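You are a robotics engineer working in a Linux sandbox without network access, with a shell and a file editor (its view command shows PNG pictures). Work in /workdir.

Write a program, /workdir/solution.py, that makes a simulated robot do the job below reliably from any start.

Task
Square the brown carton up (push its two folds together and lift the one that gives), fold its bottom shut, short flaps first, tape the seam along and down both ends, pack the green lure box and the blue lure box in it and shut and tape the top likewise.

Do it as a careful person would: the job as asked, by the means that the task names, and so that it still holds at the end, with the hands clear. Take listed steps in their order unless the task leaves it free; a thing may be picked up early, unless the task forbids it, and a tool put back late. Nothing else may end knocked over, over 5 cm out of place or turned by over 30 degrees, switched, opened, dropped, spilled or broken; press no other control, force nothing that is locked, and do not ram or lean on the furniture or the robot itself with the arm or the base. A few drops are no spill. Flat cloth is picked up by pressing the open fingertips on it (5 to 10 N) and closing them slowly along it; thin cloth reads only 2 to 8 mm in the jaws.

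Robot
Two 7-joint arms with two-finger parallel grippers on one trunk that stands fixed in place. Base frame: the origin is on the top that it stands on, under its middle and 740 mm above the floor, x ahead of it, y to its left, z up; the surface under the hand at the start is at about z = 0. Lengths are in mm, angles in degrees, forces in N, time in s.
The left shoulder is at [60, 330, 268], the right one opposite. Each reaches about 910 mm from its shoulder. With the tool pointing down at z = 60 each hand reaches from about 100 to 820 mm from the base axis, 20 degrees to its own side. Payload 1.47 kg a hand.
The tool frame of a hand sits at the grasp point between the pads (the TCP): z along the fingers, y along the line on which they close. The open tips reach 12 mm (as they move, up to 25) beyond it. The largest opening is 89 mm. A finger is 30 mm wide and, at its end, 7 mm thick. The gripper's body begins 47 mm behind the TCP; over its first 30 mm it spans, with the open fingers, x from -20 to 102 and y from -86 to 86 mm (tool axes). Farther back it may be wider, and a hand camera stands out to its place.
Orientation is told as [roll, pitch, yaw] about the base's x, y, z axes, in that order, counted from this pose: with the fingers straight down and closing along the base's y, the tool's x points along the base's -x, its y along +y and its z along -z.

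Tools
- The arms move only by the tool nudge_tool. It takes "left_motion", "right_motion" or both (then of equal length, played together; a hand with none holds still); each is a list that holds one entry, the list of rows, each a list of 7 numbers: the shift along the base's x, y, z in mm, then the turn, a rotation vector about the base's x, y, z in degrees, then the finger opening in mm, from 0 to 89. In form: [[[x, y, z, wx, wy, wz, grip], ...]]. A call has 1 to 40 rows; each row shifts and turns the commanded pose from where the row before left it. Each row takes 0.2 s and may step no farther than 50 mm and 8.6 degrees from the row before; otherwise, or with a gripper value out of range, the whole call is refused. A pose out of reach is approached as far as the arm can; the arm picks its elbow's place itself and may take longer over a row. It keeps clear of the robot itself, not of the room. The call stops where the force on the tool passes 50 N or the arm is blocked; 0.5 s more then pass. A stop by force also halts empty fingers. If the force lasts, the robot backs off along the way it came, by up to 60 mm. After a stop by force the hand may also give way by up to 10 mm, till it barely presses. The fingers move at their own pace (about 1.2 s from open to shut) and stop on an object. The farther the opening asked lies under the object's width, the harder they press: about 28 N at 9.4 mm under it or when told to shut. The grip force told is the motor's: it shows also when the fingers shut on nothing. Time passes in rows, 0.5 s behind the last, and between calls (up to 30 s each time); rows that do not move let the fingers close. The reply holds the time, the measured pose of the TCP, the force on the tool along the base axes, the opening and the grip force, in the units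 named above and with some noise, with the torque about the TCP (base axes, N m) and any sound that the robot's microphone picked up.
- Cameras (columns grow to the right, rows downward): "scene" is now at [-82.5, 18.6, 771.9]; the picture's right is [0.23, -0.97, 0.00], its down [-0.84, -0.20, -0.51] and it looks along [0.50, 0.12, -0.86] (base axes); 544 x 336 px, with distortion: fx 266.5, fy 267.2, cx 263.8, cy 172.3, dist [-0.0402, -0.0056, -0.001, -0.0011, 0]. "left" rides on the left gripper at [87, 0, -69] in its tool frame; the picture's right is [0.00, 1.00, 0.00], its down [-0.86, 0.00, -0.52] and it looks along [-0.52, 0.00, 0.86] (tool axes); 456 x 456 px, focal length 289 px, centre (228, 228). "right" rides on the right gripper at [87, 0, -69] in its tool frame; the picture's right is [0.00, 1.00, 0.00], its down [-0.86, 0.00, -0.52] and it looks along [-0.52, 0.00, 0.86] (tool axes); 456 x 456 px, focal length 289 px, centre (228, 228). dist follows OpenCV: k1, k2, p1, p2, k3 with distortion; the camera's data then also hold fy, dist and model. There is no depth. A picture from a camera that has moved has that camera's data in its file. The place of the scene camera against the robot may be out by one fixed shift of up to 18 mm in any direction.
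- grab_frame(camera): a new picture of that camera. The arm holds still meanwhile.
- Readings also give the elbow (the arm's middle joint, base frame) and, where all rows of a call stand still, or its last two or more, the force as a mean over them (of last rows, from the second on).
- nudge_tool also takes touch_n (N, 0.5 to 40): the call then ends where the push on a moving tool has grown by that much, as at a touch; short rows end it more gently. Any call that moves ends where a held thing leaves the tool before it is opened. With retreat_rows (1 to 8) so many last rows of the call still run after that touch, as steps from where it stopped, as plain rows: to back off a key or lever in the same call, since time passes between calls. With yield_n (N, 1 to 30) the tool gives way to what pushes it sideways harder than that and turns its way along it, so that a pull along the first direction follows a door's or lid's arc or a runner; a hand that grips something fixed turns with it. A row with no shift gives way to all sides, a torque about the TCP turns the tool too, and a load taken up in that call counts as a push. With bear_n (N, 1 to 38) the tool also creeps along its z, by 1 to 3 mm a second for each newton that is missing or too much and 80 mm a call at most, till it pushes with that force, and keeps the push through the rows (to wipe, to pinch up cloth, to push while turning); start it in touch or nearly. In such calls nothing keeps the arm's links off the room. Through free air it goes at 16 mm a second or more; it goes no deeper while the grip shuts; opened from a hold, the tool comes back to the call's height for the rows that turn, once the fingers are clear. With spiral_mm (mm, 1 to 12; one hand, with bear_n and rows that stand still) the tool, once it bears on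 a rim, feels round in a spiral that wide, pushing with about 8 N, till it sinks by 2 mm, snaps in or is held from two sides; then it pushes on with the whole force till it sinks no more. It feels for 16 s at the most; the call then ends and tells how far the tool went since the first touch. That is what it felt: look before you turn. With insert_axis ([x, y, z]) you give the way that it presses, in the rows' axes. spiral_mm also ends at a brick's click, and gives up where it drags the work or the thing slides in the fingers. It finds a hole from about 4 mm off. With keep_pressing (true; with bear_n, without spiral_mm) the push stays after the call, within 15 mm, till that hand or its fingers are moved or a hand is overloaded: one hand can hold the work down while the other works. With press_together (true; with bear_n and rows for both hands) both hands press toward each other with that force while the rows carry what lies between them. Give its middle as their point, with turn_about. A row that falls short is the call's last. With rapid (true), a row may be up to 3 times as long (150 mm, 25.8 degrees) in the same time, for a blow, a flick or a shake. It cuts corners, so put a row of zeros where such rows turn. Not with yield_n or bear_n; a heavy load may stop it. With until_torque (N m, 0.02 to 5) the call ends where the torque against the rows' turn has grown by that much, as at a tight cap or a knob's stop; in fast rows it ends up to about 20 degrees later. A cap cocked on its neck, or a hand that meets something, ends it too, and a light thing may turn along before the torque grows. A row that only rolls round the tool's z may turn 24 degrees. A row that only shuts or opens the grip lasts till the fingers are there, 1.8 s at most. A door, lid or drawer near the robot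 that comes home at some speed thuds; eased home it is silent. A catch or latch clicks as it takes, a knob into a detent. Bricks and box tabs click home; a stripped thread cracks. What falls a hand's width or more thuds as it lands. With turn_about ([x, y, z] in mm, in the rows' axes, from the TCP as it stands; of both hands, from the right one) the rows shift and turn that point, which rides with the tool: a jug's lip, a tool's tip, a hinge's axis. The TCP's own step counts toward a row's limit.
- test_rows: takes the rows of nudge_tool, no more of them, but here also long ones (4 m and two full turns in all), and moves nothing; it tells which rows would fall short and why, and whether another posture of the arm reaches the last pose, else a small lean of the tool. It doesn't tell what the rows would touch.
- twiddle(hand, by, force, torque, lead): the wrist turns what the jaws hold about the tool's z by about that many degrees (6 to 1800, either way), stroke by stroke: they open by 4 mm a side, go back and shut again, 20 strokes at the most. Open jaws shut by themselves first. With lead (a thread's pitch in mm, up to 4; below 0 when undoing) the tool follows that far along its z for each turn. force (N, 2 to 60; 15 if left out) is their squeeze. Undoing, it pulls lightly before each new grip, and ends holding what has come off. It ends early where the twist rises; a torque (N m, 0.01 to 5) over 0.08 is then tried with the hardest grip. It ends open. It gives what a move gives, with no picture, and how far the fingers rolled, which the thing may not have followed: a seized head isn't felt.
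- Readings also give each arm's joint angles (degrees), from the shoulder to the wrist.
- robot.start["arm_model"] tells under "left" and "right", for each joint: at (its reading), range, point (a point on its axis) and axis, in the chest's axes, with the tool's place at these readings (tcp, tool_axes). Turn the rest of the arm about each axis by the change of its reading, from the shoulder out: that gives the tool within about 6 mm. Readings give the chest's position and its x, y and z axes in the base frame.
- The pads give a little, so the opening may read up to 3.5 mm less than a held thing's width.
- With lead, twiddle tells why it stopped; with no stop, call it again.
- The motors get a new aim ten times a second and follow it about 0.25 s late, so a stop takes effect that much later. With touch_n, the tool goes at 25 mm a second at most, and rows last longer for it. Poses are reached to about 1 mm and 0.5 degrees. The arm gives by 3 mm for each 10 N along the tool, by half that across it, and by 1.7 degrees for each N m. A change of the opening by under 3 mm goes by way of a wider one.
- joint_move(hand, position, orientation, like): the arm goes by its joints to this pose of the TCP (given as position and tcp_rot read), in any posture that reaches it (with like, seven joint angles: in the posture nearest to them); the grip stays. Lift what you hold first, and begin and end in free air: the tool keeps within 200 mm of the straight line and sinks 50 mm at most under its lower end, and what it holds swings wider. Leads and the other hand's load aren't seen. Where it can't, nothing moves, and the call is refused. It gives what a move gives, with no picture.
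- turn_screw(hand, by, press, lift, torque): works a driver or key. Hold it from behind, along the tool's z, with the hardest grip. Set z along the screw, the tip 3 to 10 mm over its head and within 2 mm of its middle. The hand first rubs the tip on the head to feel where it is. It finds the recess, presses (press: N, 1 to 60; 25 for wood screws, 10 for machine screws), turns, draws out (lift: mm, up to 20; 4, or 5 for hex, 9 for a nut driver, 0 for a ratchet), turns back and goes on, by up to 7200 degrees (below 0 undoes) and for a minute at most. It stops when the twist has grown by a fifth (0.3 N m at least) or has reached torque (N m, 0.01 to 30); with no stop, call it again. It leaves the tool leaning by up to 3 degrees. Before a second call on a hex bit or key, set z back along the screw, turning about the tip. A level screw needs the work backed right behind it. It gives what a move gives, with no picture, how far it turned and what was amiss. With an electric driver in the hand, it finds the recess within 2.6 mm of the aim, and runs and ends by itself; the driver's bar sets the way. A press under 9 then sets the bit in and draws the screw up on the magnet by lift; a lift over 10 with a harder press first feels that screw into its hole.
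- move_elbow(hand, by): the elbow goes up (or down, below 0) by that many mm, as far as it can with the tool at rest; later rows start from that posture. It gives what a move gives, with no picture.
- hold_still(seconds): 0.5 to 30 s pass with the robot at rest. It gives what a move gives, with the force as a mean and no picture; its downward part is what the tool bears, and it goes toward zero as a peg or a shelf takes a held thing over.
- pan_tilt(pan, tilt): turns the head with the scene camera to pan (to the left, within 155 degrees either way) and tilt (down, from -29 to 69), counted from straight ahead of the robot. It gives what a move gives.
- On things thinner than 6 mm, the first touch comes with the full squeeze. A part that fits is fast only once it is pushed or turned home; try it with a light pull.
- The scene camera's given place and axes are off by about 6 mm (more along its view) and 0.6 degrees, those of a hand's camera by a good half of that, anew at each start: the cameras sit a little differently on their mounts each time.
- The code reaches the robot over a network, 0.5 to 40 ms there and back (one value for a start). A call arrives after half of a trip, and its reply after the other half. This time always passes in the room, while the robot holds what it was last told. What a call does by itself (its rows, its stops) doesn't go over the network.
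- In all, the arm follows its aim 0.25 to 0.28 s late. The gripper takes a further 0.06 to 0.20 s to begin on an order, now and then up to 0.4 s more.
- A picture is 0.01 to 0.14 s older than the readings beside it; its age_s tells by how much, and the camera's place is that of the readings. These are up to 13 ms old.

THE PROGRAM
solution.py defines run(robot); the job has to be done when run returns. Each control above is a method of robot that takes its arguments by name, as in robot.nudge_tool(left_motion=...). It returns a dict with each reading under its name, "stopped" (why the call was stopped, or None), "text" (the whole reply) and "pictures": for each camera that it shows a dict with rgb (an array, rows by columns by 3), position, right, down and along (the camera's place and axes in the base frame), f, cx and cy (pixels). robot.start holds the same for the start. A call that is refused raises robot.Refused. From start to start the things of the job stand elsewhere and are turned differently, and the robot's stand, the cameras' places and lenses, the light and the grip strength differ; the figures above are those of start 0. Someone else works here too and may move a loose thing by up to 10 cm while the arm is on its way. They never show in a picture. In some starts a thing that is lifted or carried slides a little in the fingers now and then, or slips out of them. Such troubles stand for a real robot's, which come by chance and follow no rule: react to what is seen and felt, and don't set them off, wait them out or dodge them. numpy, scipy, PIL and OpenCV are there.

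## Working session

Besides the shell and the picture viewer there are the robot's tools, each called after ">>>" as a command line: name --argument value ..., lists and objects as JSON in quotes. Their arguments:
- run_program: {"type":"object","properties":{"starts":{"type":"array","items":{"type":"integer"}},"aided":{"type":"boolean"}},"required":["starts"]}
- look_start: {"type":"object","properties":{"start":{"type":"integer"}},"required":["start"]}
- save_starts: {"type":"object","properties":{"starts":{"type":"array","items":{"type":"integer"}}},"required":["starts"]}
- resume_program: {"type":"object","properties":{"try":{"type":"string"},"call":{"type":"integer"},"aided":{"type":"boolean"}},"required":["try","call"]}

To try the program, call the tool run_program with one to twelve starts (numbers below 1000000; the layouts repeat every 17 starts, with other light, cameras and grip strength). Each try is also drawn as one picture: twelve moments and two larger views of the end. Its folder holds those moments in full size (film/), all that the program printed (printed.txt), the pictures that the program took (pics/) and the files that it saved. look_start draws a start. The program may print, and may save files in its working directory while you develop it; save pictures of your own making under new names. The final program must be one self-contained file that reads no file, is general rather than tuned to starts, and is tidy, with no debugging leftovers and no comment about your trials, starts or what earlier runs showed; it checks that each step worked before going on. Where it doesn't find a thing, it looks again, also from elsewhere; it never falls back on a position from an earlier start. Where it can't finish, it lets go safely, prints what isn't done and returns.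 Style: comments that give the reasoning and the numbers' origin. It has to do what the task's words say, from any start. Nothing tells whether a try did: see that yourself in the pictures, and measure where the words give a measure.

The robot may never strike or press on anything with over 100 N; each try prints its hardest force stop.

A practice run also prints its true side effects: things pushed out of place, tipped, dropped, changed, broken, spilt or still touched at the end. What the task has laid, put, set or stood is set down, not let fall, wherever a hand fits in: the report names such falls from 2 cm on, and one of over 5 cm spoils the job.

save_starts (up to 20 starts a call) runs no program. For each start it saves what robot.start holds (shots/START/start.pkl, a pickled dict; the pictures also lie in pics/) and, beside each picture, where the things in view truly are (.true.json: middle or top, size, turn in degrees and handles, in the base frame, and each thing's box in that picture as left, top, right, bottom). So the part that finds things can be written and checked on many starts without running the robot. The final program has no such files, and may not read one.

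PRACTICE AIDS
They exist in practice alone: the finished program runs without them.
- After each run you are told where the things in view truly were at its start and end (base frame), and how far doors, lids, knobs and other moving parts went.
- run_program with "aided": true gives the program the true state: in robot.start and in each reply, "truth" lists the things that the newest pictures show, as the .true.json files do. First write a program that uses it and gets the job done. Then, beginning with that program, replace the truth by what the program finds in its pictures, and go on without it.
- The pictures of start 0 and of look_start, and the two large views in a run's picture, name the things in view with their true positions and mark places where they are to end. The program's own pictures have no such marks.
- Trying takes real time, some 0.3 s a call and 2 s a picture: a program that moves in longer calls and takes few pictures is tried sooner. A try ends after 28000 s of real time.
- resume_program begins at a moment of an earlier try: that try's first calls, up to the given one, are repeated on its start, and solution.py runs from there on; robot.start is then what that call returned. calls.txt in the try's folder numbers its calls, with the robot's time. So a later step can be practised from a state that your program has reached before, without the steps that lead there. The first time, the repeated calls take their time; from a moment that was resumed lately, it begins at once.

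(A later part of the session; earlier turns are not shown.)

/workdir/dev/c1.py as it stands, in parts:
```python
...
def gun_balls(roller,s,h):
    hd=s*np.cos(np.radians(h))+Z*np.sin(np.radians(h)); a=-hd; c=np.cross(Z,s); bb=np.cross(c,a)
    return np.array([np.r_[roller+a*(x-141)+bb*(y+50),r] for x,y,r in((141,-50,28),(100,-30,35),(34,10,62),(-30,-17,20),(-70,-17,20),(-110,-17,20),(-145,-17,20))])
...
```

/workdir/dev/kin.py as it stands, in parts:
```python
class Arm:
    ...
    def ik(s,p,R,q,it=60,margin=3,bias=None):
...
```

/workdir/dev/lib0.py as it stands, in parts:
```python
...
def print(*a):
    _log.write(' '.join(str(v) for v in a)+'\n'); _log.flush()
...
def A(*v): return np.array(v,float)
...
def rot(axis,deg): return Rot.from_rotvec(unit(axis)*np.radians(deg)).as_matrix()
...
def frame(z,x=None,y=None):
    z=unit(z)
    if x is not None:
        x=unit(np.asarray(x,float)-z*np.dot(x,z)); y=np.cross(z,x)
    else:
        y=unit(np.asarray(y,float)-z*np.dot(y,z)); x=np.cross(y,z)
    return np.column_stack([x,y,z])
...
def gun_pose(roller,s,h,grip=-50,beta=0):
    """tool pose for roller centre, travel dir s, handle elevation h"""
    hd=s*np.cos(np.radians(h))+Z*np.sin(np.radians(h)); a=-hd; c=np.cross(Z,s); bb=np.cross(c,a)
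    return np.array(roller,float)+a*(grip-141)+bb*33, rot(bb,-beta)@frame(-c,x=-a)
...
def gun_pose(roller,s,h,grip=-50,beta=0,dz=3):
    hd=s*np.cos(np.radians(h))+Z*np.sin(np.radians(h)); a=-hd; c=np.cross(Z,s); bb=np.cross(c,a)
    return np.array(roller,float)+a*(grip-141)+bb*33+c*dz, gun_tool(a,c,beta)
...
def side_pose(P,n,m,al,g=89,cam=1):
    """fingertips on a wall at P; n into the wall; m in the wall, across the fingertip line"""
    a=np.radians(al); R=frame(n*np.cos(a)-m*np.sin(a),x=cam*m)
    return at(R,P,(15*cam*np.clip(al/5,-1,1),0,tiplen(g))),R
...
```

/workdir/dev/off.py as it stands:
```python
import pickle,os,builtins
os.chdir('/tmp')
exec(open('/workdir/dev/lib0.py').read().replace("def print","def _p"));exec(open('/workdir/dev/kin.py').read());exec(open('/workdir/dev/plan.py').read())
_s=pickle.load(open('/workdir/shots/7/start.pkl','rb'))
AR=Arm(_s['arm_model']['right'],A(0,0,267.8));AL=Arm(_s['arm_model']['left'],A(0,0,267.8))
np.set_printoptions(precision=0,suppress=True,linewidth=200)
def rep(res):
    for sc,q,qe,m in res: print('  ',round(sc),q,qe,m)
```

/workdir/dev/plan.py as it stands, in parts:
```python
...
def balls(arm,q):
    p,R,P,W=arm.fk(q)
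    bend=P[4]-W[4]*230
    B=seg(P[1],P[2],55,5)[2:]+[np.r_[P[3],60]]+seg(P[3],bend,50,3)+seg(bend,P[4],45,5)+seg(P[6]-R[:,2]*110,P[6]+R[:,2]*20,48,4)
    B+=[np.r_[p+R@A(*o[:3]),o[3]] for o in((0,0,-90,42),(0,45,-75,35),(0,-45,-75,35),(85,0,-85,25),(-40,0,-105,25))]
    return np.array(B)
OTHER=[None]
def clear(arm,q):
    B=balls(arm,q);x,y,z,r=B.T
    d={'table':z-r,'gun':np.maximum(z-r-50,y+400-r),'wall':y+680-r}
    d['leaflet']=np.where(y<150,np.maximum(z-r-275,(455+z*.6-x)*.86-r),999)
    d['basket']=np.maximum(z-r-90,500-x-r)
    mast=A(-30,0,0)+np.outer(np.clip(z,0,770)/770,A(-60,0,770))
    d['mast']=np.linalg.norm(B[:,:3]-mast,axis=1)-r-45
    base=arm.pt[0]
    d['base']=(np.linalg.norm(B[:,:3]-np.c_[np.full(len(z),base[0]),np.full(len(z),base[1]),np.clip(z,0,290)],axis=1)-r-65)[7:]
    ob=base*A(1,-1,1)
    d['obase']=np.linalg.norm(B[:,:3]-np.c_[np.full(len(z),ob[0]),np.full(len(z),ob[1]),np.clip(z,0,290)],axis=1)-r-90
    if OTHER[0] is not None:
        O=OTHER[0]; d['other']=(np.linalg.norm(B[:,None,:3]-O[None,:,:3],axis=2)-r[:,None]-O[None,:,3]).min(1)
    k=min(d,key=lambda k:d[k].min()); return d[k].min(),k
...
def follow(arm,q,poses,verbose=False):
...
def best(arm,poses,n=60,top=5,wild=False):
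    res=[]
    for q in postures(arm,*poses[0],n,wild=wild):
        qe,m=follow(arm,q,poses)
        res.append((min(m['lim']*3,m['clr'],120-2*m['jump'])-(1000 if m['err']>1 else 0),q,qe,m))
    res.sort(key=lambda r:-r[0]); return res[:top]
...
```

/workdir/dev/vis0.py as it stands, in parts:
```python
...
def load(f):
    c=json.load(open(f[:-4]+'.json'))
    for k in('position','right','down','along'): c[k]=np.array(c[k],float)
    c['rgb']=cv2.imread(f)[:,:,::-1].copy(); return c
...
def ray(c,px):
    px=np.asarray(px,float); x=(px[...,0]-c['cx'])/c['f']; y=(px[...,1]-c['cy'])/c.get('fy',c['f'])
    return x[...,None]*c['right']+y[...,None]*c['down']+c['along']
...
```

>>> resume_program --try "037_start12" --call 124 --aided true

```text
start 12: the program ran to its end; ended at 313 s after 47 calls; force stops 0; side effects: tape gun is still touched; picture: runs/045_start12/film.png
truly, at the start (base frame, mm): green lure box middle [311.0, 236.0, 16.0], turned -118.0 degrees; brown carton inside top [129.0, -136.0, 79.0], turned -67.0 degrees; blue lure box middle [183.0, 260.0, 16.0], turned 107.0 degrees; carton leaflet middle [584.0, -159.0, 133.0], turned -89.0 degrees; red sock middle [437.0, 363.0, 22.0]; teal t-shirt middle [626.0, -580.0, 39.0]; shirt basket middle [622.0, -576.0, 35.0], turned -90.0 degrees; yellow wiping cloth middle [581.0, 176.0, 22.0]; brown carton back top flap middle [297.0, -226.0, 11.0], turned to 0.0 degrees (shut 90.0, open 0.0); washing basket middle [622.0, 264.0, 25.0], turned -90.0 degrees; blue wiping cloth middle [624.0, 318.0, 21.0]; brown carton back wall middle [222.0, -259.0, 11.0], turned to 178.0 degrees (shut 90.0, open 0.0); red sock middle [420.0, -670.0, 24.0]; red tape gun middle [177.0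, -525.0, 29.0], turned 1.0 degrees; brown carton left top flap middle [220.0, -58.0, 8.0], turned to 0.0 degrees (shut 90.0, open 0.0); brown carton front top flap middle [237.0, -89.0, 2.0], turned to 0.0 degrees (shut 90.0, open 0.0)
truly, at the end (base frame, mm): brown carton middle [182.0, -54.0, 119.0], turned -91.0 degrees; brown carton inside top [258.0, -56.0, 156.0], turned -91.0 degrees; red tape gun middle [332.0, -400.0, 309.0], turned 85.0 degrees; brown carton right bottom flap middle [257.0, -129.0, 158.0], turned to 90.0 degrees (shut 90.0, open 0.0); brown carton right wall middle [256.0, -168.0, 119.0], turned to 89.7 degrees (shut 90.0, open 0.0); brown carton back bottom flap middle [297.0, -57.0, 162.0], turned to 90.2 degrees (shut 90.0, open 0.0); brown carton back wall middle [335.0, -58.0, 119.0], turned to 90.3 degrees (shut 90.0, open 0.0); brown carton front bottom flap middle [220.0, -55.0, 162.0], turned to 90.3 degrees (shut 90.0, open 0.0); brown carton right top flap middle [256.0, -168.0, 42.0], turned to -0.0 degrees (shut 90.0, open 0.0); brown carton back top flap middle [334.0, -57.0, 38.0], turned to 1.5 degrees (shut 90.0, open 0.0); carton leaflet middle [584.0, -159.0, 133.0], turned -89.0 degrees; red sock middle [420.0, -670.0, 24.0]; teal t-shirt middle [626.0, -580.0, 39.0]; shirt basket middle [622.0, -576.0, 35.0], turned -90.0 degrees
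truly, parts that move: brown carton back top flap turns from 90 (shut) to 0 (open) degrees: 0 at the start, 0 to 1.5 on the way, 1.5 at the end; brown carton back wall turns from 90 (shut) to 0 (open) degrees: 178 at the start, 90.3 to 178 on the way, 90.3 at the end; brown carton left top flap turns from 90 (shut) to 0 (open) degrees: 0 at the start, 0 to 0.3 on the way, 0.3 at the end; brown carton front top flap turns from 90 (shut) to 0 (open) degrees: 0 at the start, -1.6 to 0.7 on the way, 0.1 at the end; brown carton left bottom flap turns from 90 (shut) to 0 (open) degrees: 89.7 at the start, 89.7 to 90 on the way, 90 at the end; brown carton left wall turns from 90 (shut) to 0 (open) degrees: 89.7 at the start, 89.7 to 89.7 on the way, 89.7 at the end; brown carton front bottom flap turns from 90 (shut) to 0 (open) degrees: 90 at the start, 90 to 90.3 on the way, 90.3 at the end; brown carton back bottom flap turns from 90 (shut) to 0 (open) degrees: 89.8 at the start, 89.8 to 90.3 on the way, 90.2 at the end
```

```bash
cd /workdir/dev; W=170 ./pr; ./last 2 1.1 '' 4
```

```text
/workdir/runs/045_start12
   SND heard: rip
[  -2.5 -121.2  -14.4] 40 p[255.1, -302.8, 298.9] F[0.4, -3.2, -4.5] M[-0.84, 0.01, 0.01] w22.3  
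[  -2.5 -118.2  -14.4] 40 p[255.7, -301.6, 298.7] F[-1.2, -8.2, -4.3] M[-1.47, -0.01, 0.06] w22.8  
   SND heard: rip, rip
[  -2.4 -117.2  -44.4] 40 p[256.4, -300.3, 268.8] F[-0.2, -9.6, -2.7] M[-1.59, 0.06, 0.02] w22.8  
   SND heard: snap
   !! stopped in row 3 (left hand): the held thing left the tool; the commanded pose is now the measured o []
TEST 24 35
   SND heard: rip
[ -0.4 -24.4  10.6] 35 p[257.1, -217.5, 313.4] F[0.1, 0.0, -1.5] M[0.08, -0.01, -0.05] w21.8  
[ -0.4 -24.4   7.6] 35 p[257.4, -217.5, 311.0] F[-0.2, 0.2, 3.2] M[0.59, -0.02, -0.04] w21.8  
   SND heard: snap
TEST -26 60
[ 0.4 26.9 13.5] 60 p[259.3, -95.7, 360.4] F[-0.3, -0.2, -4.2] M[-0.26, 0.04, -0.01] w21.8  
[ 0.4 26.9 13.2] 60 p[259.7, -96.1, 360.2] F[0.2, 0.1, -3.3] M[-0.23, -0.02, 0.0] w21.8  
TEST -76 85
   SND heard: rip
[ 1.3 75.3 13.1] 85 p[261.9, 36.3, 371.2] F[0.1, 0.0, -3.4] M[-0.13, 0.0, 0.0] w21.8  
[ 1.3 75.3 10.1] 85 p[261.5, 36.7, 371.0] F[0.4, -0.4, 3.1] M[-0.22, 0.03, 0.0] w21.8  
   SND heard: snap
```

View /workdir/v/a.png

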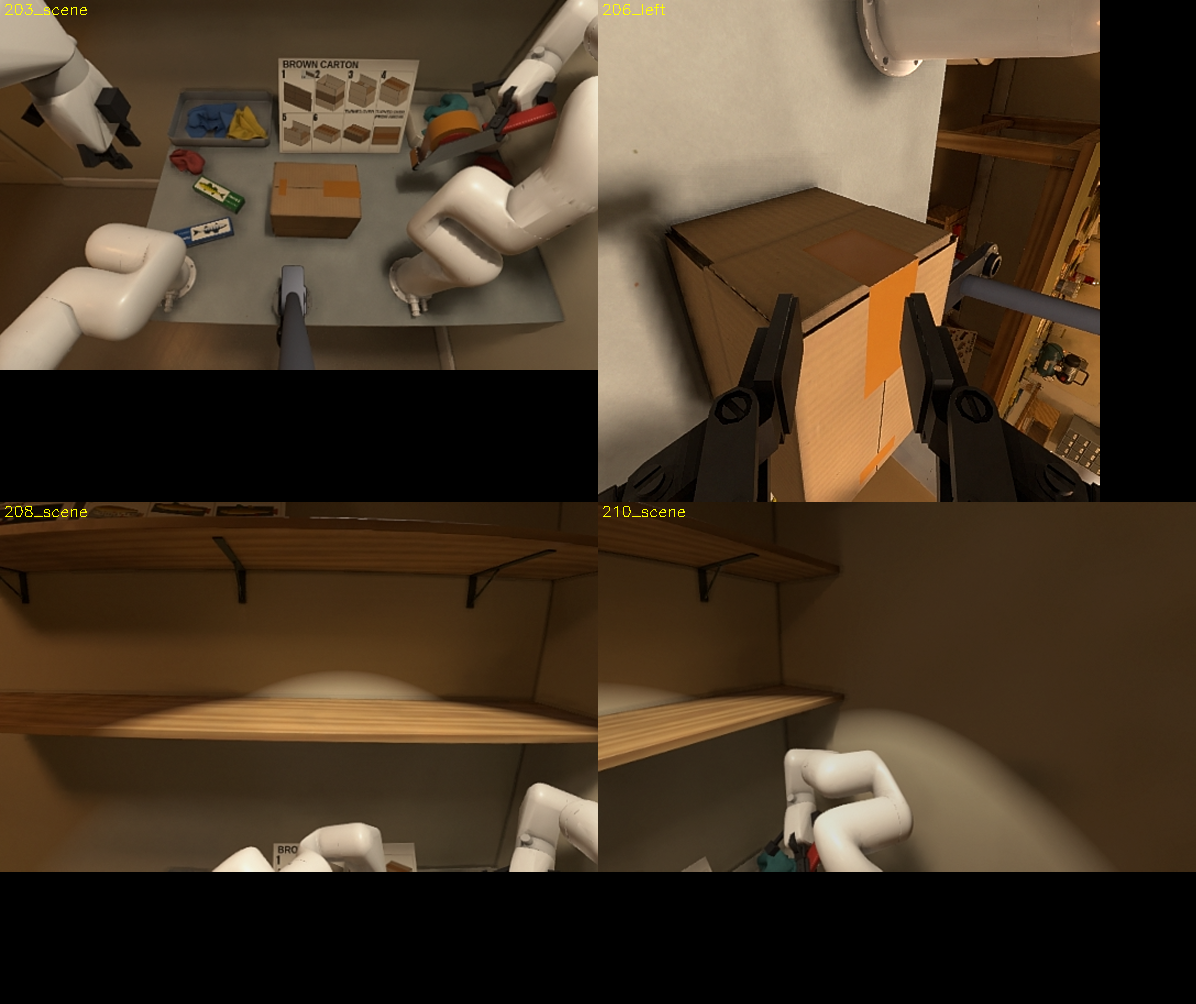

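```bash
cd /workdir/dev; python3 - <<'E'
exec(open('vis0.py').read())
np.set_printoptions(precision=0,suppress=True)
c=load('../runs/045_start12/pics/208_scene.png');print(c['position'],c['along']*100)
g=c['rgb'].astype(float).mean(2)
for col in(270,):
    print([(r,int(g[r,col])) for r in range(172,222,2)])
for row in(178,206,213):
    d=ray(c,[270,row]);print(row,[(c['position']+d*(x-c['position'][0])/d[0])[[0,2]] for x in(480,500,520,540,740,770)])
c=load('../runs/045_start12/pics/203_scene.png');g=c['rgb'].astype(float).mean(2);print([(r,int(g[r,160])) for r in range(66,90,2)])
for row in(76,80): d=ray(c,[200,row]);print(c['position']-d*c['position'][2]/d[2])
E
cat ../runs/044*/calls.txt | head -0; grep -n "" ../runs/044*/printed.txt | head -3 | cut -c1-200
```

```text
[-43.  -0. 858.] [ 98.   0. -21.]
[(172, 134), (174, 130), (176, 129), (178, 108), (180, 121), (182, 141), (184, 125), (186, 143), (188, 138), (190, 147), (192, 147), (194, 143), (196, 134), (198, 154), (200, 134), (202, 158), (204, 165), (206, 157), (208, 153), (210, 115), (212, 102), (214, 98), (216, 103), (218, 44), (220, 47)]
178 [array([480., 734.]), array([500., 729.]), array([520., 725.]), array([540., 720.]), array([740., 673.]), array([770., 666.])]
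206 [array([480., 669.]), array([500., 662.]), array([520., 655.]), array([540., 648.]), array([740., 576.]), array([770., 565.])]
213 [array([480., 653.]), array([500., 645.]), array([520., 637.]), array([540., 629.]), array([740., 551.]), array([770., 539.])]
[(66, 58), (68, 59), (70, 61), (72, 61), (74, 63), (76, 66), (78, 67), (80, 68), (82, 68), (84, 69), (86, 68), (88, 69)]
[816. 288.  -0.]
[791. 285.   0.]
```

```bash
cd /workdir/dev; python3 - <<'E'
s=open('plan.py').read()
s=s.replace("    d['basket']=","    d['shelf']=np.hypot(np.maximum(485-x,0),np.maximum(np.abs(z-648)-15,0))-r\n    d['basket']=")
open('plan.py','w').write(s)
E
cat > t.py <<'E'
exec(open('/workdir/dev/off.py').read());exec(open('/workdir/dev/c1.py').read())
import itertools
for top in(165,89):
 for cx,cy,yaw in((270,-50,270),(290,-60,255),(290,-100,255),(300,-60,245),(270,-120,270)):
  s=rot(Z,yaw)@X;C=A(cx,cy,top);e0=C-s*114;e1=C+s*114
  G=[(e0-s*14-Z*65,92),(e0-s*14+Z*14,92),(e0+s*55+Z*13,92),(e0+s*55+Z*13,45),(e1+s*14+Z*13,40),(e1+s*14-Z*65,40),(e1+s*70-Z*50,40)]
  OTHER[0]=None
  r=best(AR,[gun_pose(p,s,h,beta=46) for p,h in G],n=14,top=3)
  print(top,cx,cy,yaw,end='');rep(r[:1])
  q=r[0][1];O=[]
  for p,h in G[:3]:
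    q,_=follow(AR,q,[gun_pose(p,s,h,beta=46)]);O+=[balls(AR,q),gun_balls(p,s,h)]
  OTHER[0]=np.vstack(O);c=np.cross(Z,s);out=[]
  for d,ang,tilt,cam in itertools.product((40,80),(0,35,55),(0,20,35),(1,-1)):
    if (ang==0)!=(tilt==0):continue
    f=rot(Z,ang)@c; w=np.cross(Z,f)   # fingertip line, lean direction
    R=frame(-Z*np.cos(np.radians(tilt))-w*np.sin(np.radians(tilt)),x=cam*w)
    p=C+s*d-R[:,2]*22
    for sd in([30,0,20,110,0,70,0],[10,10,60,110,-10,60,100],[-30,0,0,100,0,70,-100],[60,-30,-60,120,0,70,0]):
      q,e=AL.ik(p,R,sd)
      if e<1: cl,k=clear(AL,q);out.append((round(cl),k,d,ang,tilt,cam,q.round().astype(int).tolist()))
  out.sort(reverse=True)
  print('     ',out[0],[o for o in out if o[4]==0][0])
E
python3 t.py
```

```text
165 270 -50 270   36 [ 30.  28.  25.  78.  23. 104.  57.] [-11.  -0. -13. 123.  14. 119. -46.] {'lim': 52, 'clr': 36, 'why': 'shelf', 'err': 0.1, 'jump': 11}
      (41, 'other', 80, 55, 20, 1, [-26, -59, 82, 127, 63, 58, 172]) (-2, 'other', 40, 0, 0, -1, [95, 3, -32, 121, 2, 57, -28])
165 290 -60 255   28 [ 3. 35. 55. 81. 12. 94. 71.] [-49. -14.  11. 137.  17. 118. -47.] {'lim': 39, 'clr': 28, 'why': 'shelf', 'err': 0.2, 'jump': 17}
      (41, 'other', 80, 55, 20, 1, [21, -2, 46, 133, -9, 30, -156]) (29, 'other', 40, 0, 0, -1, [101, 6, -39, 118, 5, 57, -46])
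165 290 -100 255   25 [-3. 28. 53. 88. 16. 95. 65.] [-48.  -9.   6. 132.  12. 119. -50.] {'lim': 43, 'clr': 25, 'why': 'shelf', 'err': 0.1, 'jump': 16}
      (41, 'other', 80, 55, 20, 1, [17, 8, 53, 124, -24, 34, -143]) (29, 'other', 40, 0, 0, -1, [101, 14, -39, 110, 10, 59, -47])
165 300 -60 245   27 [ 0. 32. 50. 83. 17. 91. 73.] [-42. -25.  -4. 147.  17. 118. -42.] {'lim': 29, 'clr': 27, 'why': 'shelf', 'err': 0.2, 'jump': 15}
      (43, 'other', 80, 0, 0, -1, [104, 12, -41, 113, 9, 59, -56]) (43, 'other', 80, 0, 0, -1, [104, 12, -41, 113, 9, 59, -56])
165 270 -120 270   36 [ 23.  17.  24.  93.  24. 104.  48.] [-13.   6. -19. 115.   7. 121. -55.] {'lim': 49, 'clr': 36, 'why': 'shelf', 'err': 0.0, 'jump': 11}
      (41, 'other', 80, 55, 20, -1, [-39, -36, 103, 116, 35, 43, 14]) (22, 'mast', 80, 0, 0, 1, [-58, -46, 106, 93, 45, 76, 131])
89 270 -50 270   82 [30. 30. 25. 87. 22. 94. 52.] [-14.   6. -10. 129.  14. 107. -50.] {'lim': 47, 'clr': 82, 'why': 'basket', 'err': 0.1, 'jump': 11}
      (41, 'other', 80, 55, 20, 1, [-30, -51, 97, 131, 65, 41, 172]) (31, 'other', 80, 0, 0, 1, [-51, -40, 108, 115, 45, 60, 125])
89 290 -60 255   87 [25. 29. 21. 88. 27. 90. 55.] [-15.  -6. -22. 143.  14. 103. -46.] {'lim': 33, 'clr': 87, 'why': 'gun', 'err': 0.1, 'jump': 11}
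      (52, 'other', 80, 0, 0, -1, [103, 21, -40, 116, 18, 49, -52]) (52, 'other', 80, 0, 0, -1, [103, 21, -40, 116, 18, 49, -52])
89 290 -100 255   48 [22. 24. 20. 95. 27. 90. 51.] [-16.  -2. -25. 138.  11. 105. -51.] {'lim': 38, 'clr': 48, 'why': 'wall', 'err': 0.0, 'jump': 11}
      (60, 'other', 80, 0, 0, -1, [101, 27, -37, 107, 21, 53, -51]) (60, 'other', 80, 0, 0, -1, [101, 27, -37, 107, 21, 53, -51])
89 300 -60 245   59 [22. 28. 19. 90. 30. 86. 58.] [-15. -20. -31. 154.  12. 102. -39.] {'lim': 23, 'clr': 59, 'why': 'base', 'err': 0.2, 'jump': 11}
      (62, 'other', 80, 0, 0, -1, [107, 21, -43, 117, 19, 49, -62]) (62, 'other', 80, 0, 0, -1, [107, 21, -43, 117, 19, 49, -62])
89 270 -120 270   60 [ 24.  20.  24. 101.  23.  93.  44.] [-16.  12. -16. 121.   8. 110. -57.] {'lim': 48, 'clr': 60, 'why': 'wall', 'err': 0.0, 'jump': 11}
      (41, 'other', 80, 55, 20, -1, [-56, -30, 126, 120, 24, 27, 22]) (20, 'mast', 80, 0, 0, 1, [-62, -45, 117, 99, 45, 64, 131])
```

```bash
cd /workdir/dev; cat > t.py <<'E'
exec(open('/workdir/dev/off.py').read());exec(open('/workdir/dev/c1.py').read())
import itertools,sys
def flip(C,u,side,sg,a0,am,a1,cam,C2=None,off=-10):
    out=[]
    for t in np.linspace(0,1,13):
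        Q=rot(u,sg*180*t); c=(C if C2 is None else C+(C2-C)*t)*A(1,1,0)+Z*np.interp(t,[0,.15,.5,.8,1],[119,150,175,130,45])
        m=Q@Z; fw=np.cross(u,Z)
        al=(a0 if t<.5 else a1)*m[2]+am*(m@fw)
        out.append(side_pose(c+u*114*side+m*off,-u*side,m,al,80,cam))
    return out
OTHER[0]=None
for cx,cy,yaw in((290,-40,90),(300,-40,80),(310,-30,72)):
  u=rot(Z,yaw)@X
  for arm,side in((AR,-1),(AL,1)):
    res=[]
    for sg,a0,am,cam in itertools.product((1,-1),(30,45),(15,35),(1,-1)):
        r=best(arm,flip(A(cx,cy,0),u,side,sg,a0,am,35,cam,A(290,-30,0)),n=8,top=1,wild=True)
        if r: res.append((round(r[0][0]),sg,a0,am,cam,r[0][1].round().astype(int).tolist(),r[0][3]))
    res.sort(key=lambda r:-r[0])
    for sg in(1,-1): print(cx,cy,yaw,side,[r for r in res if r[1]==sg][0])
E
time python3 t.py
```

```text
290 -40 90 -1 (6, 1, 30, 15, 1, [33, -18, -41, 170, 64, 56, -149], {'lim': 5, 'clr': 6, 'why': 'table', 'err': 0.1, 'jump': 12})
290 -40 90 -1 (27, -1, 30, 15, -1, [-10, -13, 2, 169, 71, 66, 27], {'lim': 9, 'clr': 48, 'why': 'table', 'err': 0.3, 'jump': 15})
290 -40 90 1 (6, 1, 30, 15, 1, [88, -60, -96, 176, -1, 6, -95], {'lim': 5, 'clr': 6, 'why': 'table', 'err': 0.2, 'jump': 15})
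290 -40 90 1 (-4, -1, 30, 35, -1, [89, -55, -83, 174, 38, 8, 59], {'lim': 4, 'clr': -4, 'why': 'basket', 'err': 0.2, 'jump': 9})
300 -40 80 -1 (-18, 1, 30, 15, -1, [87, -53, -116, 157, -156, -23, -134], {'lim': 4, 'clr': -18, 'why': 'base', 'err': 0.3, 'jump': 14})
300 -40 80 -1 (6, -1, 30, 35, -1, [-9, -25, 3, 178, 80, 63, 30], {'lim': 2, 'clr': 16, 'why': 'base', 'err': 0.3, 'jump': 14})
300 -40 80 1 (-22, 1, 30, 15, 1, [96, -60, -97, 163, -1, 21, -98], {'lim': 16, 'clr': -22, 'why': 'basket', 'err': 0.2, 'jump': 11})
300 -40 80 1 (0, -1, 30, 15, -1, [83, -113, -109, 156, -75, 58, 132], {'lim': 0, 'clr': 20, 'why': 'leaflet', 'err': 1.0, 'jump': 9})
310 -30 72 -1 (-1074, 1, 30, 35, -1, [79, -56, -117, 165, -153, -12, -140], {'lim': 0, 'clr': -74, 'why': 'base', 'err': 28.9, 'jump': 10})
310 -30 72 -1 (-1001, -1, 30, 15, -1, [79, -56, -117, 165, -153, -12, -140], {'lim': 0, 'clr': -1, 'why': 'base', 'err': 12.9, 'jump': 8})
310 -30 72 1 (-56, 1, 30, 15, 1, [102, -61, -100, 151, -4, 33, -100], {'lim': 24, 'clr': -56, 'why': 'basket', 'err': 0.1, 'jump': 10})
310 -30 72 1 (-47, -1, 30, 15, -1, [93, -113, -101, 146, -65, 64, 124], {'lim': 0, 'clr': -47, 'why': 'leaflet', 'err': 0.4, 'jump': 8})
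real	0m40.892s
user	0m32.905s
sys	0m0.328s
```

```bash
cd /workdir/dev; cat > t.py <<'E'
exec(open('/workdir/dev/off.py').read());exec(open('/workdir/dev/c1.py').read())
import itertools,sys
def flip(C,yaw,side,sg,a0,ps,cam,C2=A(300,-30,0),off=0):
    out=[]
    for t in np.linspace(0,1,13):
        u=rot(Z,np.interp(t,[0,.3,1],[yaw,90,90]))@X
        c=(C+(C2-C)*t)*A(0,1,0)+X*np.interp(t,[0,.3,.7,1],[C[0],350,350,C2[0]])+Z*np.interp(t,[0,.15,.5,.8,1],[119,155,185,140,45])
        m=rot(u,sg*180*t+ps)@Z
        t0=.62 if sg>0 else .42
        al=np.interp(t,[0,t0-.35,t0+.35,1],[a0,a0*.9,-38,-38])
        out.append(side_pose(c+u*114*side,-u*side,m,al,60,cam))
    return out
OTHER[0]=None
for cx,cy,yaw in((290,-40,90),(300,-40,80),(305,-50,72)):
  for arm,side in((AR,-1),(AL,1)):
    res=[]
    for sg,a0,ps,cam in itertools.product((1,-1),(45,),(0,20,35) if side>0 else(20,35),(1,-1)):
        r=best(arm,flip(A(cx,cy,0),yaw,side,sg,a0,ps,cam),n=8,top=1,wild=True)
        if r: res.append((round(r[0][0]),sg,a0,ps,cam,r[0][1].round().astype(int).tolist(),r[0][3]))
    res.sort(key=lambda r:-r[0])
    for sg in(1,-1): print(cx,cy,yaw,side,[r for r in res if r[1]==sg][0])
E
time python3 t.py
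```

```text
290 -40 90 -1 (7, 1, 45, 20, 1, [9, -16, -9, 160, 49, 65, -114], {'lim': 18, 'clr': 7, 'why': 'table', 'err': 0.0, 'jump': 7})
290 -40 90 -1 (32, -1, 45, 20, -1, [-3, -16, 2, 160, 51, 67, 64], {'lim': 14, 'clr': 32, 'why': 'basket', 'err': 0.0, 'jump': 11})
290 -40 90 1 (-17, 1, 45, 0, 1, [80, -49, -71, 175, -9, 13, -69], {'lim': 6, 'clr': -17, 'why': 'basket', 'err': 0.2, 'jump': 10})
290 -40 90 1 (0, -1, 45, 0, -1, [77, -45, -60, 175, 18, 14, 93], {'lim': 0, 'clr': 24, 'why': 'base', 'err': 0.1, 'jump': 13})
300 -40 80 -1 (7, 1, 45, 20, 1, [13, -27, -13, 169, 52, 58, -107], {'lim': 12, 'clr': 7, 'why': 'table', 'err': 0.0, 'jump': 8})
300 -40 80 -1 (27, -1, 45, 20, -1, [-3, -26, 3, 168, 57, 64, 69], {'lim': 9, 'clr': 32, 'why': 'basket', 'err': 0.0, 'jump': 11})
300 -40 80 1 (-20, 1, 45, 0, 1, [91, -49, -80, 163, -7, 24, -80], {'lim': 14, 'clr': -20, 'why': 'basket', 'err': 0.1, 'jump': 9})
300 -40 80 1 (-22, -1, 45, 0, -1, [82, -30, -63, 161, 37, 29, 69], {'lim': 7, 'clr': -22, 'why': 'table', 'err': 0.3, 'jump': 15})
305 -50 72 -1 (7, 1, 45, 20, 1, [13, -39, -16, 177, 50, 54, -99], {'lim': 4, 'clr': 7, 'why': 'table', 'err': 0.1, 'jump': 11})
305 -50 72 -1 (12, -1, 45, 20, -1, [-5, -37, 4, 176, 60, 63, 74], {'lim': 4, 'clr': 20, 'why': 'base', 'err': 0.1, 'jump': 11})
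305 -50 72 1 (-25, 1, 45, 0, 1, [103, -46, -86, 153, -1, 31, -89], {'lim': 14, 'clr': -25, 'why': 'basket', 'err': 0.3, 'jump': 8})
305 -50 72 1 (-33, -1, 45, 0, -1, [77, -9, -57, 149, 54, 49, 51], {'lim': 10, 'clr': -33, 'why': 'basket', 'err': 0.2, 'jump': 13})
real	0m30.597s
user	0m25.142s
sys	0m0.315s
```

```bash
cd /workdir/dev; cat > t.py <<'E'
exec(open('/workdir/dev/off.py').read());exec(open('/workdir/dev/c1.py').read())
import itertools
for top in(165,89):
 for cx,cy,yaw in((300,-35,270),(300,-35,262)):
  s=rot(Z,yaw)@X;C=A(cx,cy,top);e0=C-s*114;e1=C+s*114
  G=[(e0-s*14-Z*65,92),(e0-s*14+Z*14,92),(e0+s*55+Z*13,85),(e0+s*55+Z*13,45),(e1+s*14+Z*13,40),(e1+s*14-Z*65,40),(e1+s*70-Z*50,40)]
  for sd in([30,28,25,78,23,104,57],[0,35,55,81,12,94,71],[55,30,-10,80,40,104,50]):
   OTHER[0]=None
   P=[gun_pose(p,s,h,beta=46) for p,h in G];q,_=AR.ik(*P[0],sd);qe,m=follow(AR,q,P)
   print(top,cx,cy,yaw,q,qe,m)
   O=[]
   for p,h in G[:3]:
    q,_=follow(AR,q,[gun_pose(p,s,h,beta=46)]);O+=[balls(AR,q),gun_balls(p,s,h)]
   OTHER[0]=np.vstack(O);c=np.cross(Z,s);out=[]
   for d,(ang,tilt),cam in itertools.product((50,85),((0,0),(45,15),(45,25),(30,20)),(1,-1)):
    f=rot(Z,ang)@c; w=np.cross(Z,f)   # fingertip line, lean direction
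    R=frame(-Z*np.cos(np.radians(tilt))-w*np.sin(np.radians(tilt)),x=cam*w)
    p=C+s*d-R[:,2]*22
    for sd in([30,0,20,110,0,70,0],[10,10,60,110,-10,60,100],[-30,0,0,100,0,70,-100],[-30,0,0,100,0,70,100],[60,-30,-60,120,0,70,0]):
      q,e=AL.ik(p,R,sd)
      if e<1: cl,k=clear(AL,q);out.append((round(cl),k,d,ang,tilt,cam,q.round().astype(int).tolist()))
   out.sort(reverse=True)
   print('     ',out[0],[o for o in out if o[4]==0][0])
E
python3 t.py
```

```text
165 300 -35 270 [ 32.  36.  25.  66.  21. 108.  58.] [-16.   4.  -6. 118.  17. 118. -44.] {'lim': 49, 'clr': 26, 'why': 'shelf', 'err': 0.2, 'jump': 12}
      (35, 'other', 85, 45, 25, 1, [-19, -28, 83, 136, 39, 29, 172]) (-11, 'other', 50, 0, 0, 1, [43, 4, 17, 119, -2, 57, 151])
165 300 -35 270 [ 16.  45.  56.  66.   4. 105.  70.] [-65.   5.  45. 119.  16. 117. -40.] {'lim': 50, 'clr': 28, 'why': 'shelf', 'err': 0.3, 'jump': 15}
      (35, 'other', 85, 45, 25, 1, [-19, -28, 83, 136, 39, 29, 172]) (-10, 'other', 50, 0, 0, 1, [10, 7, 51, 119, -6, 57, 155])
165 300 -35 270 [ 53.  35.  -9.  64.  36. 114.  49.] [ 21.   5. -43. 118.  18. 119. -46.] {'lim': 47, 'clr': 24, 'why': 'shelf', 'err': 0.2, 'jump': 13}
      (23, 'other', 85, 45, 25, 1, [-19, -28, 83, 136, 39, 29, 172]) (-12, 'other', 50, 0, 0, 1, [43, 4, 17, 119, -2, 57, 151])
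165 300 -35 262 [ 29.  34.  23.  68.  24. 104.  61.] [-14.  -6. -13. 129.  18. 116. -41.] {'lim': 47, 'clr': 23, 'why': 'shelf', 'err': 0.1, 'jump': 12}
      (35, 'other', 85, 45, 25, 1, [-9, -18, 75, 139, 28, 23, 172]) (4, 'other', 50, 0, 0, -1, [99, 5, -39, 120, 3, 57, -40])
165 300 -35 262 [ 12.  43.  55.  69.   7. 100.  72.] [-58.  -7.  30. 129.  20. 118. -45.] {'lim': 47, 'clr': 28, 'why': 'shelf', 'err': 0.3, 'jump': 18}
      (39, 'other', 85, 45, 15, 1, [-25, -19, 86, 129, 26, 40, 172]) (12, 'other', 50, 0, 0, -1, [99, 5, -39, 120, 3, 57, -40])
165 300 -35 262 [ 51.  33. -11.  67.  39. 110.  53.] [ 26. -10. -51. 130.  16. 114. -35.] {'lim': 46, 'clr': 19, 'why': 'shelf', 'err': 0.2, 'jump': 12}
      (35, 'other', 85, 45, 25, 1, [-9, -18, 75, 139, 28, 23, 172]) (-4, 'other', 50, 0, 0, -1, [99, 5, -39, 120, 3, 57, -40])
89 300 -35 270 [32. 37. 24. 76. 20. 98. 53.] [-16.  10.  -5. 124.  17. 107. -47.] {'lim': 52, 'clr': 58, 'why': 'basket', 'err': 0.2, 'jump': 10}
      (39, 'other', 85, 45, 15, 1, [133, 26, -70, 131, 38, 31, 172]) (24, 'other', 85, 0, 0, 1, [-60, -33, 116, 115, 36, 55, 127])
89 300 -35 270 [14. 47. 54. 77.  2. 95. 65.] [-71.  15.  52. 124.  11. 104. -37.] {'lim': 52, 'clr': 58, 'why': 'basket', 'err': 0.1, 'jump': 13}
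      (39, 'other', 85, 45, 15, 1, [133, 26, -70, 131, 38, 31, 172]) (15, 'other', 85, 0, 0, 1, [-60, -33, 116, 115, 36, 55, 127])
89 300 -35 270 [ 55.  36. -10.  75.  35. 104.  43.] [ 19.  13. -41. 123.  20. 109. -53.] {'lim': 53, 'clr': 58, 'why': 'basket', 'err': 0.0, 'jump': 9}
      (39, 'other', 85, 45, 15, 1, [133, 26, -70, 131, 38, 31, 172]) (24, 'other', 85, 0, 0, 1, [-60, -33, 116, 115, 36, 55, 127])
89 300 -35 262 [29. 36. 22. 78. 23. 94. 56.] [-16.   1. -11. 135.  18. 104. -46.] {'lim': 42, 'clr': 87, 'why': 'gun', 'err': 0.0, 'jump': 11}
      (39, 'other', 85, 45, 15, -1, [-46, -22, 111, 133, 36, 29, -14]) (30, 'other', 85, 0, 0, -1, [101, 19, -41, 118, 17, 48, -47])
89 300 -35 262 [10. 45. 53. 79.  5. 91. 68.] [-64.   1.  38. 135.  18. 104. -45.] {'lim': 42, 'clr': 87, 'why': 'gun', 'err': 0.2, 'jump': 17}
      (39, 'other', 85, 45, 15, -1, [-46, -22, 111, 133, 36, 29, -14]) (32, 'other', 85, 0, 0, -1, [101, 19, -41, 118, 17, 48, -47])
89 300 -35 262 [ 53.  35. -12.  77.  38. 101.  47.] [ 23.   2. -49. 135.  19. 105. -47.] {'lim': 42, 'clr': 87, 'why': 'shelf', 'err': 0.0, 'jump': 11}
      (39, 'other', 85, 45, 15, -1, [-46, -22, 111, 133, 36, 29, -14]) (34, 'other', 85, 0, 0, -1, [101, 19, -41, 118, 17, 48, -47])
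```

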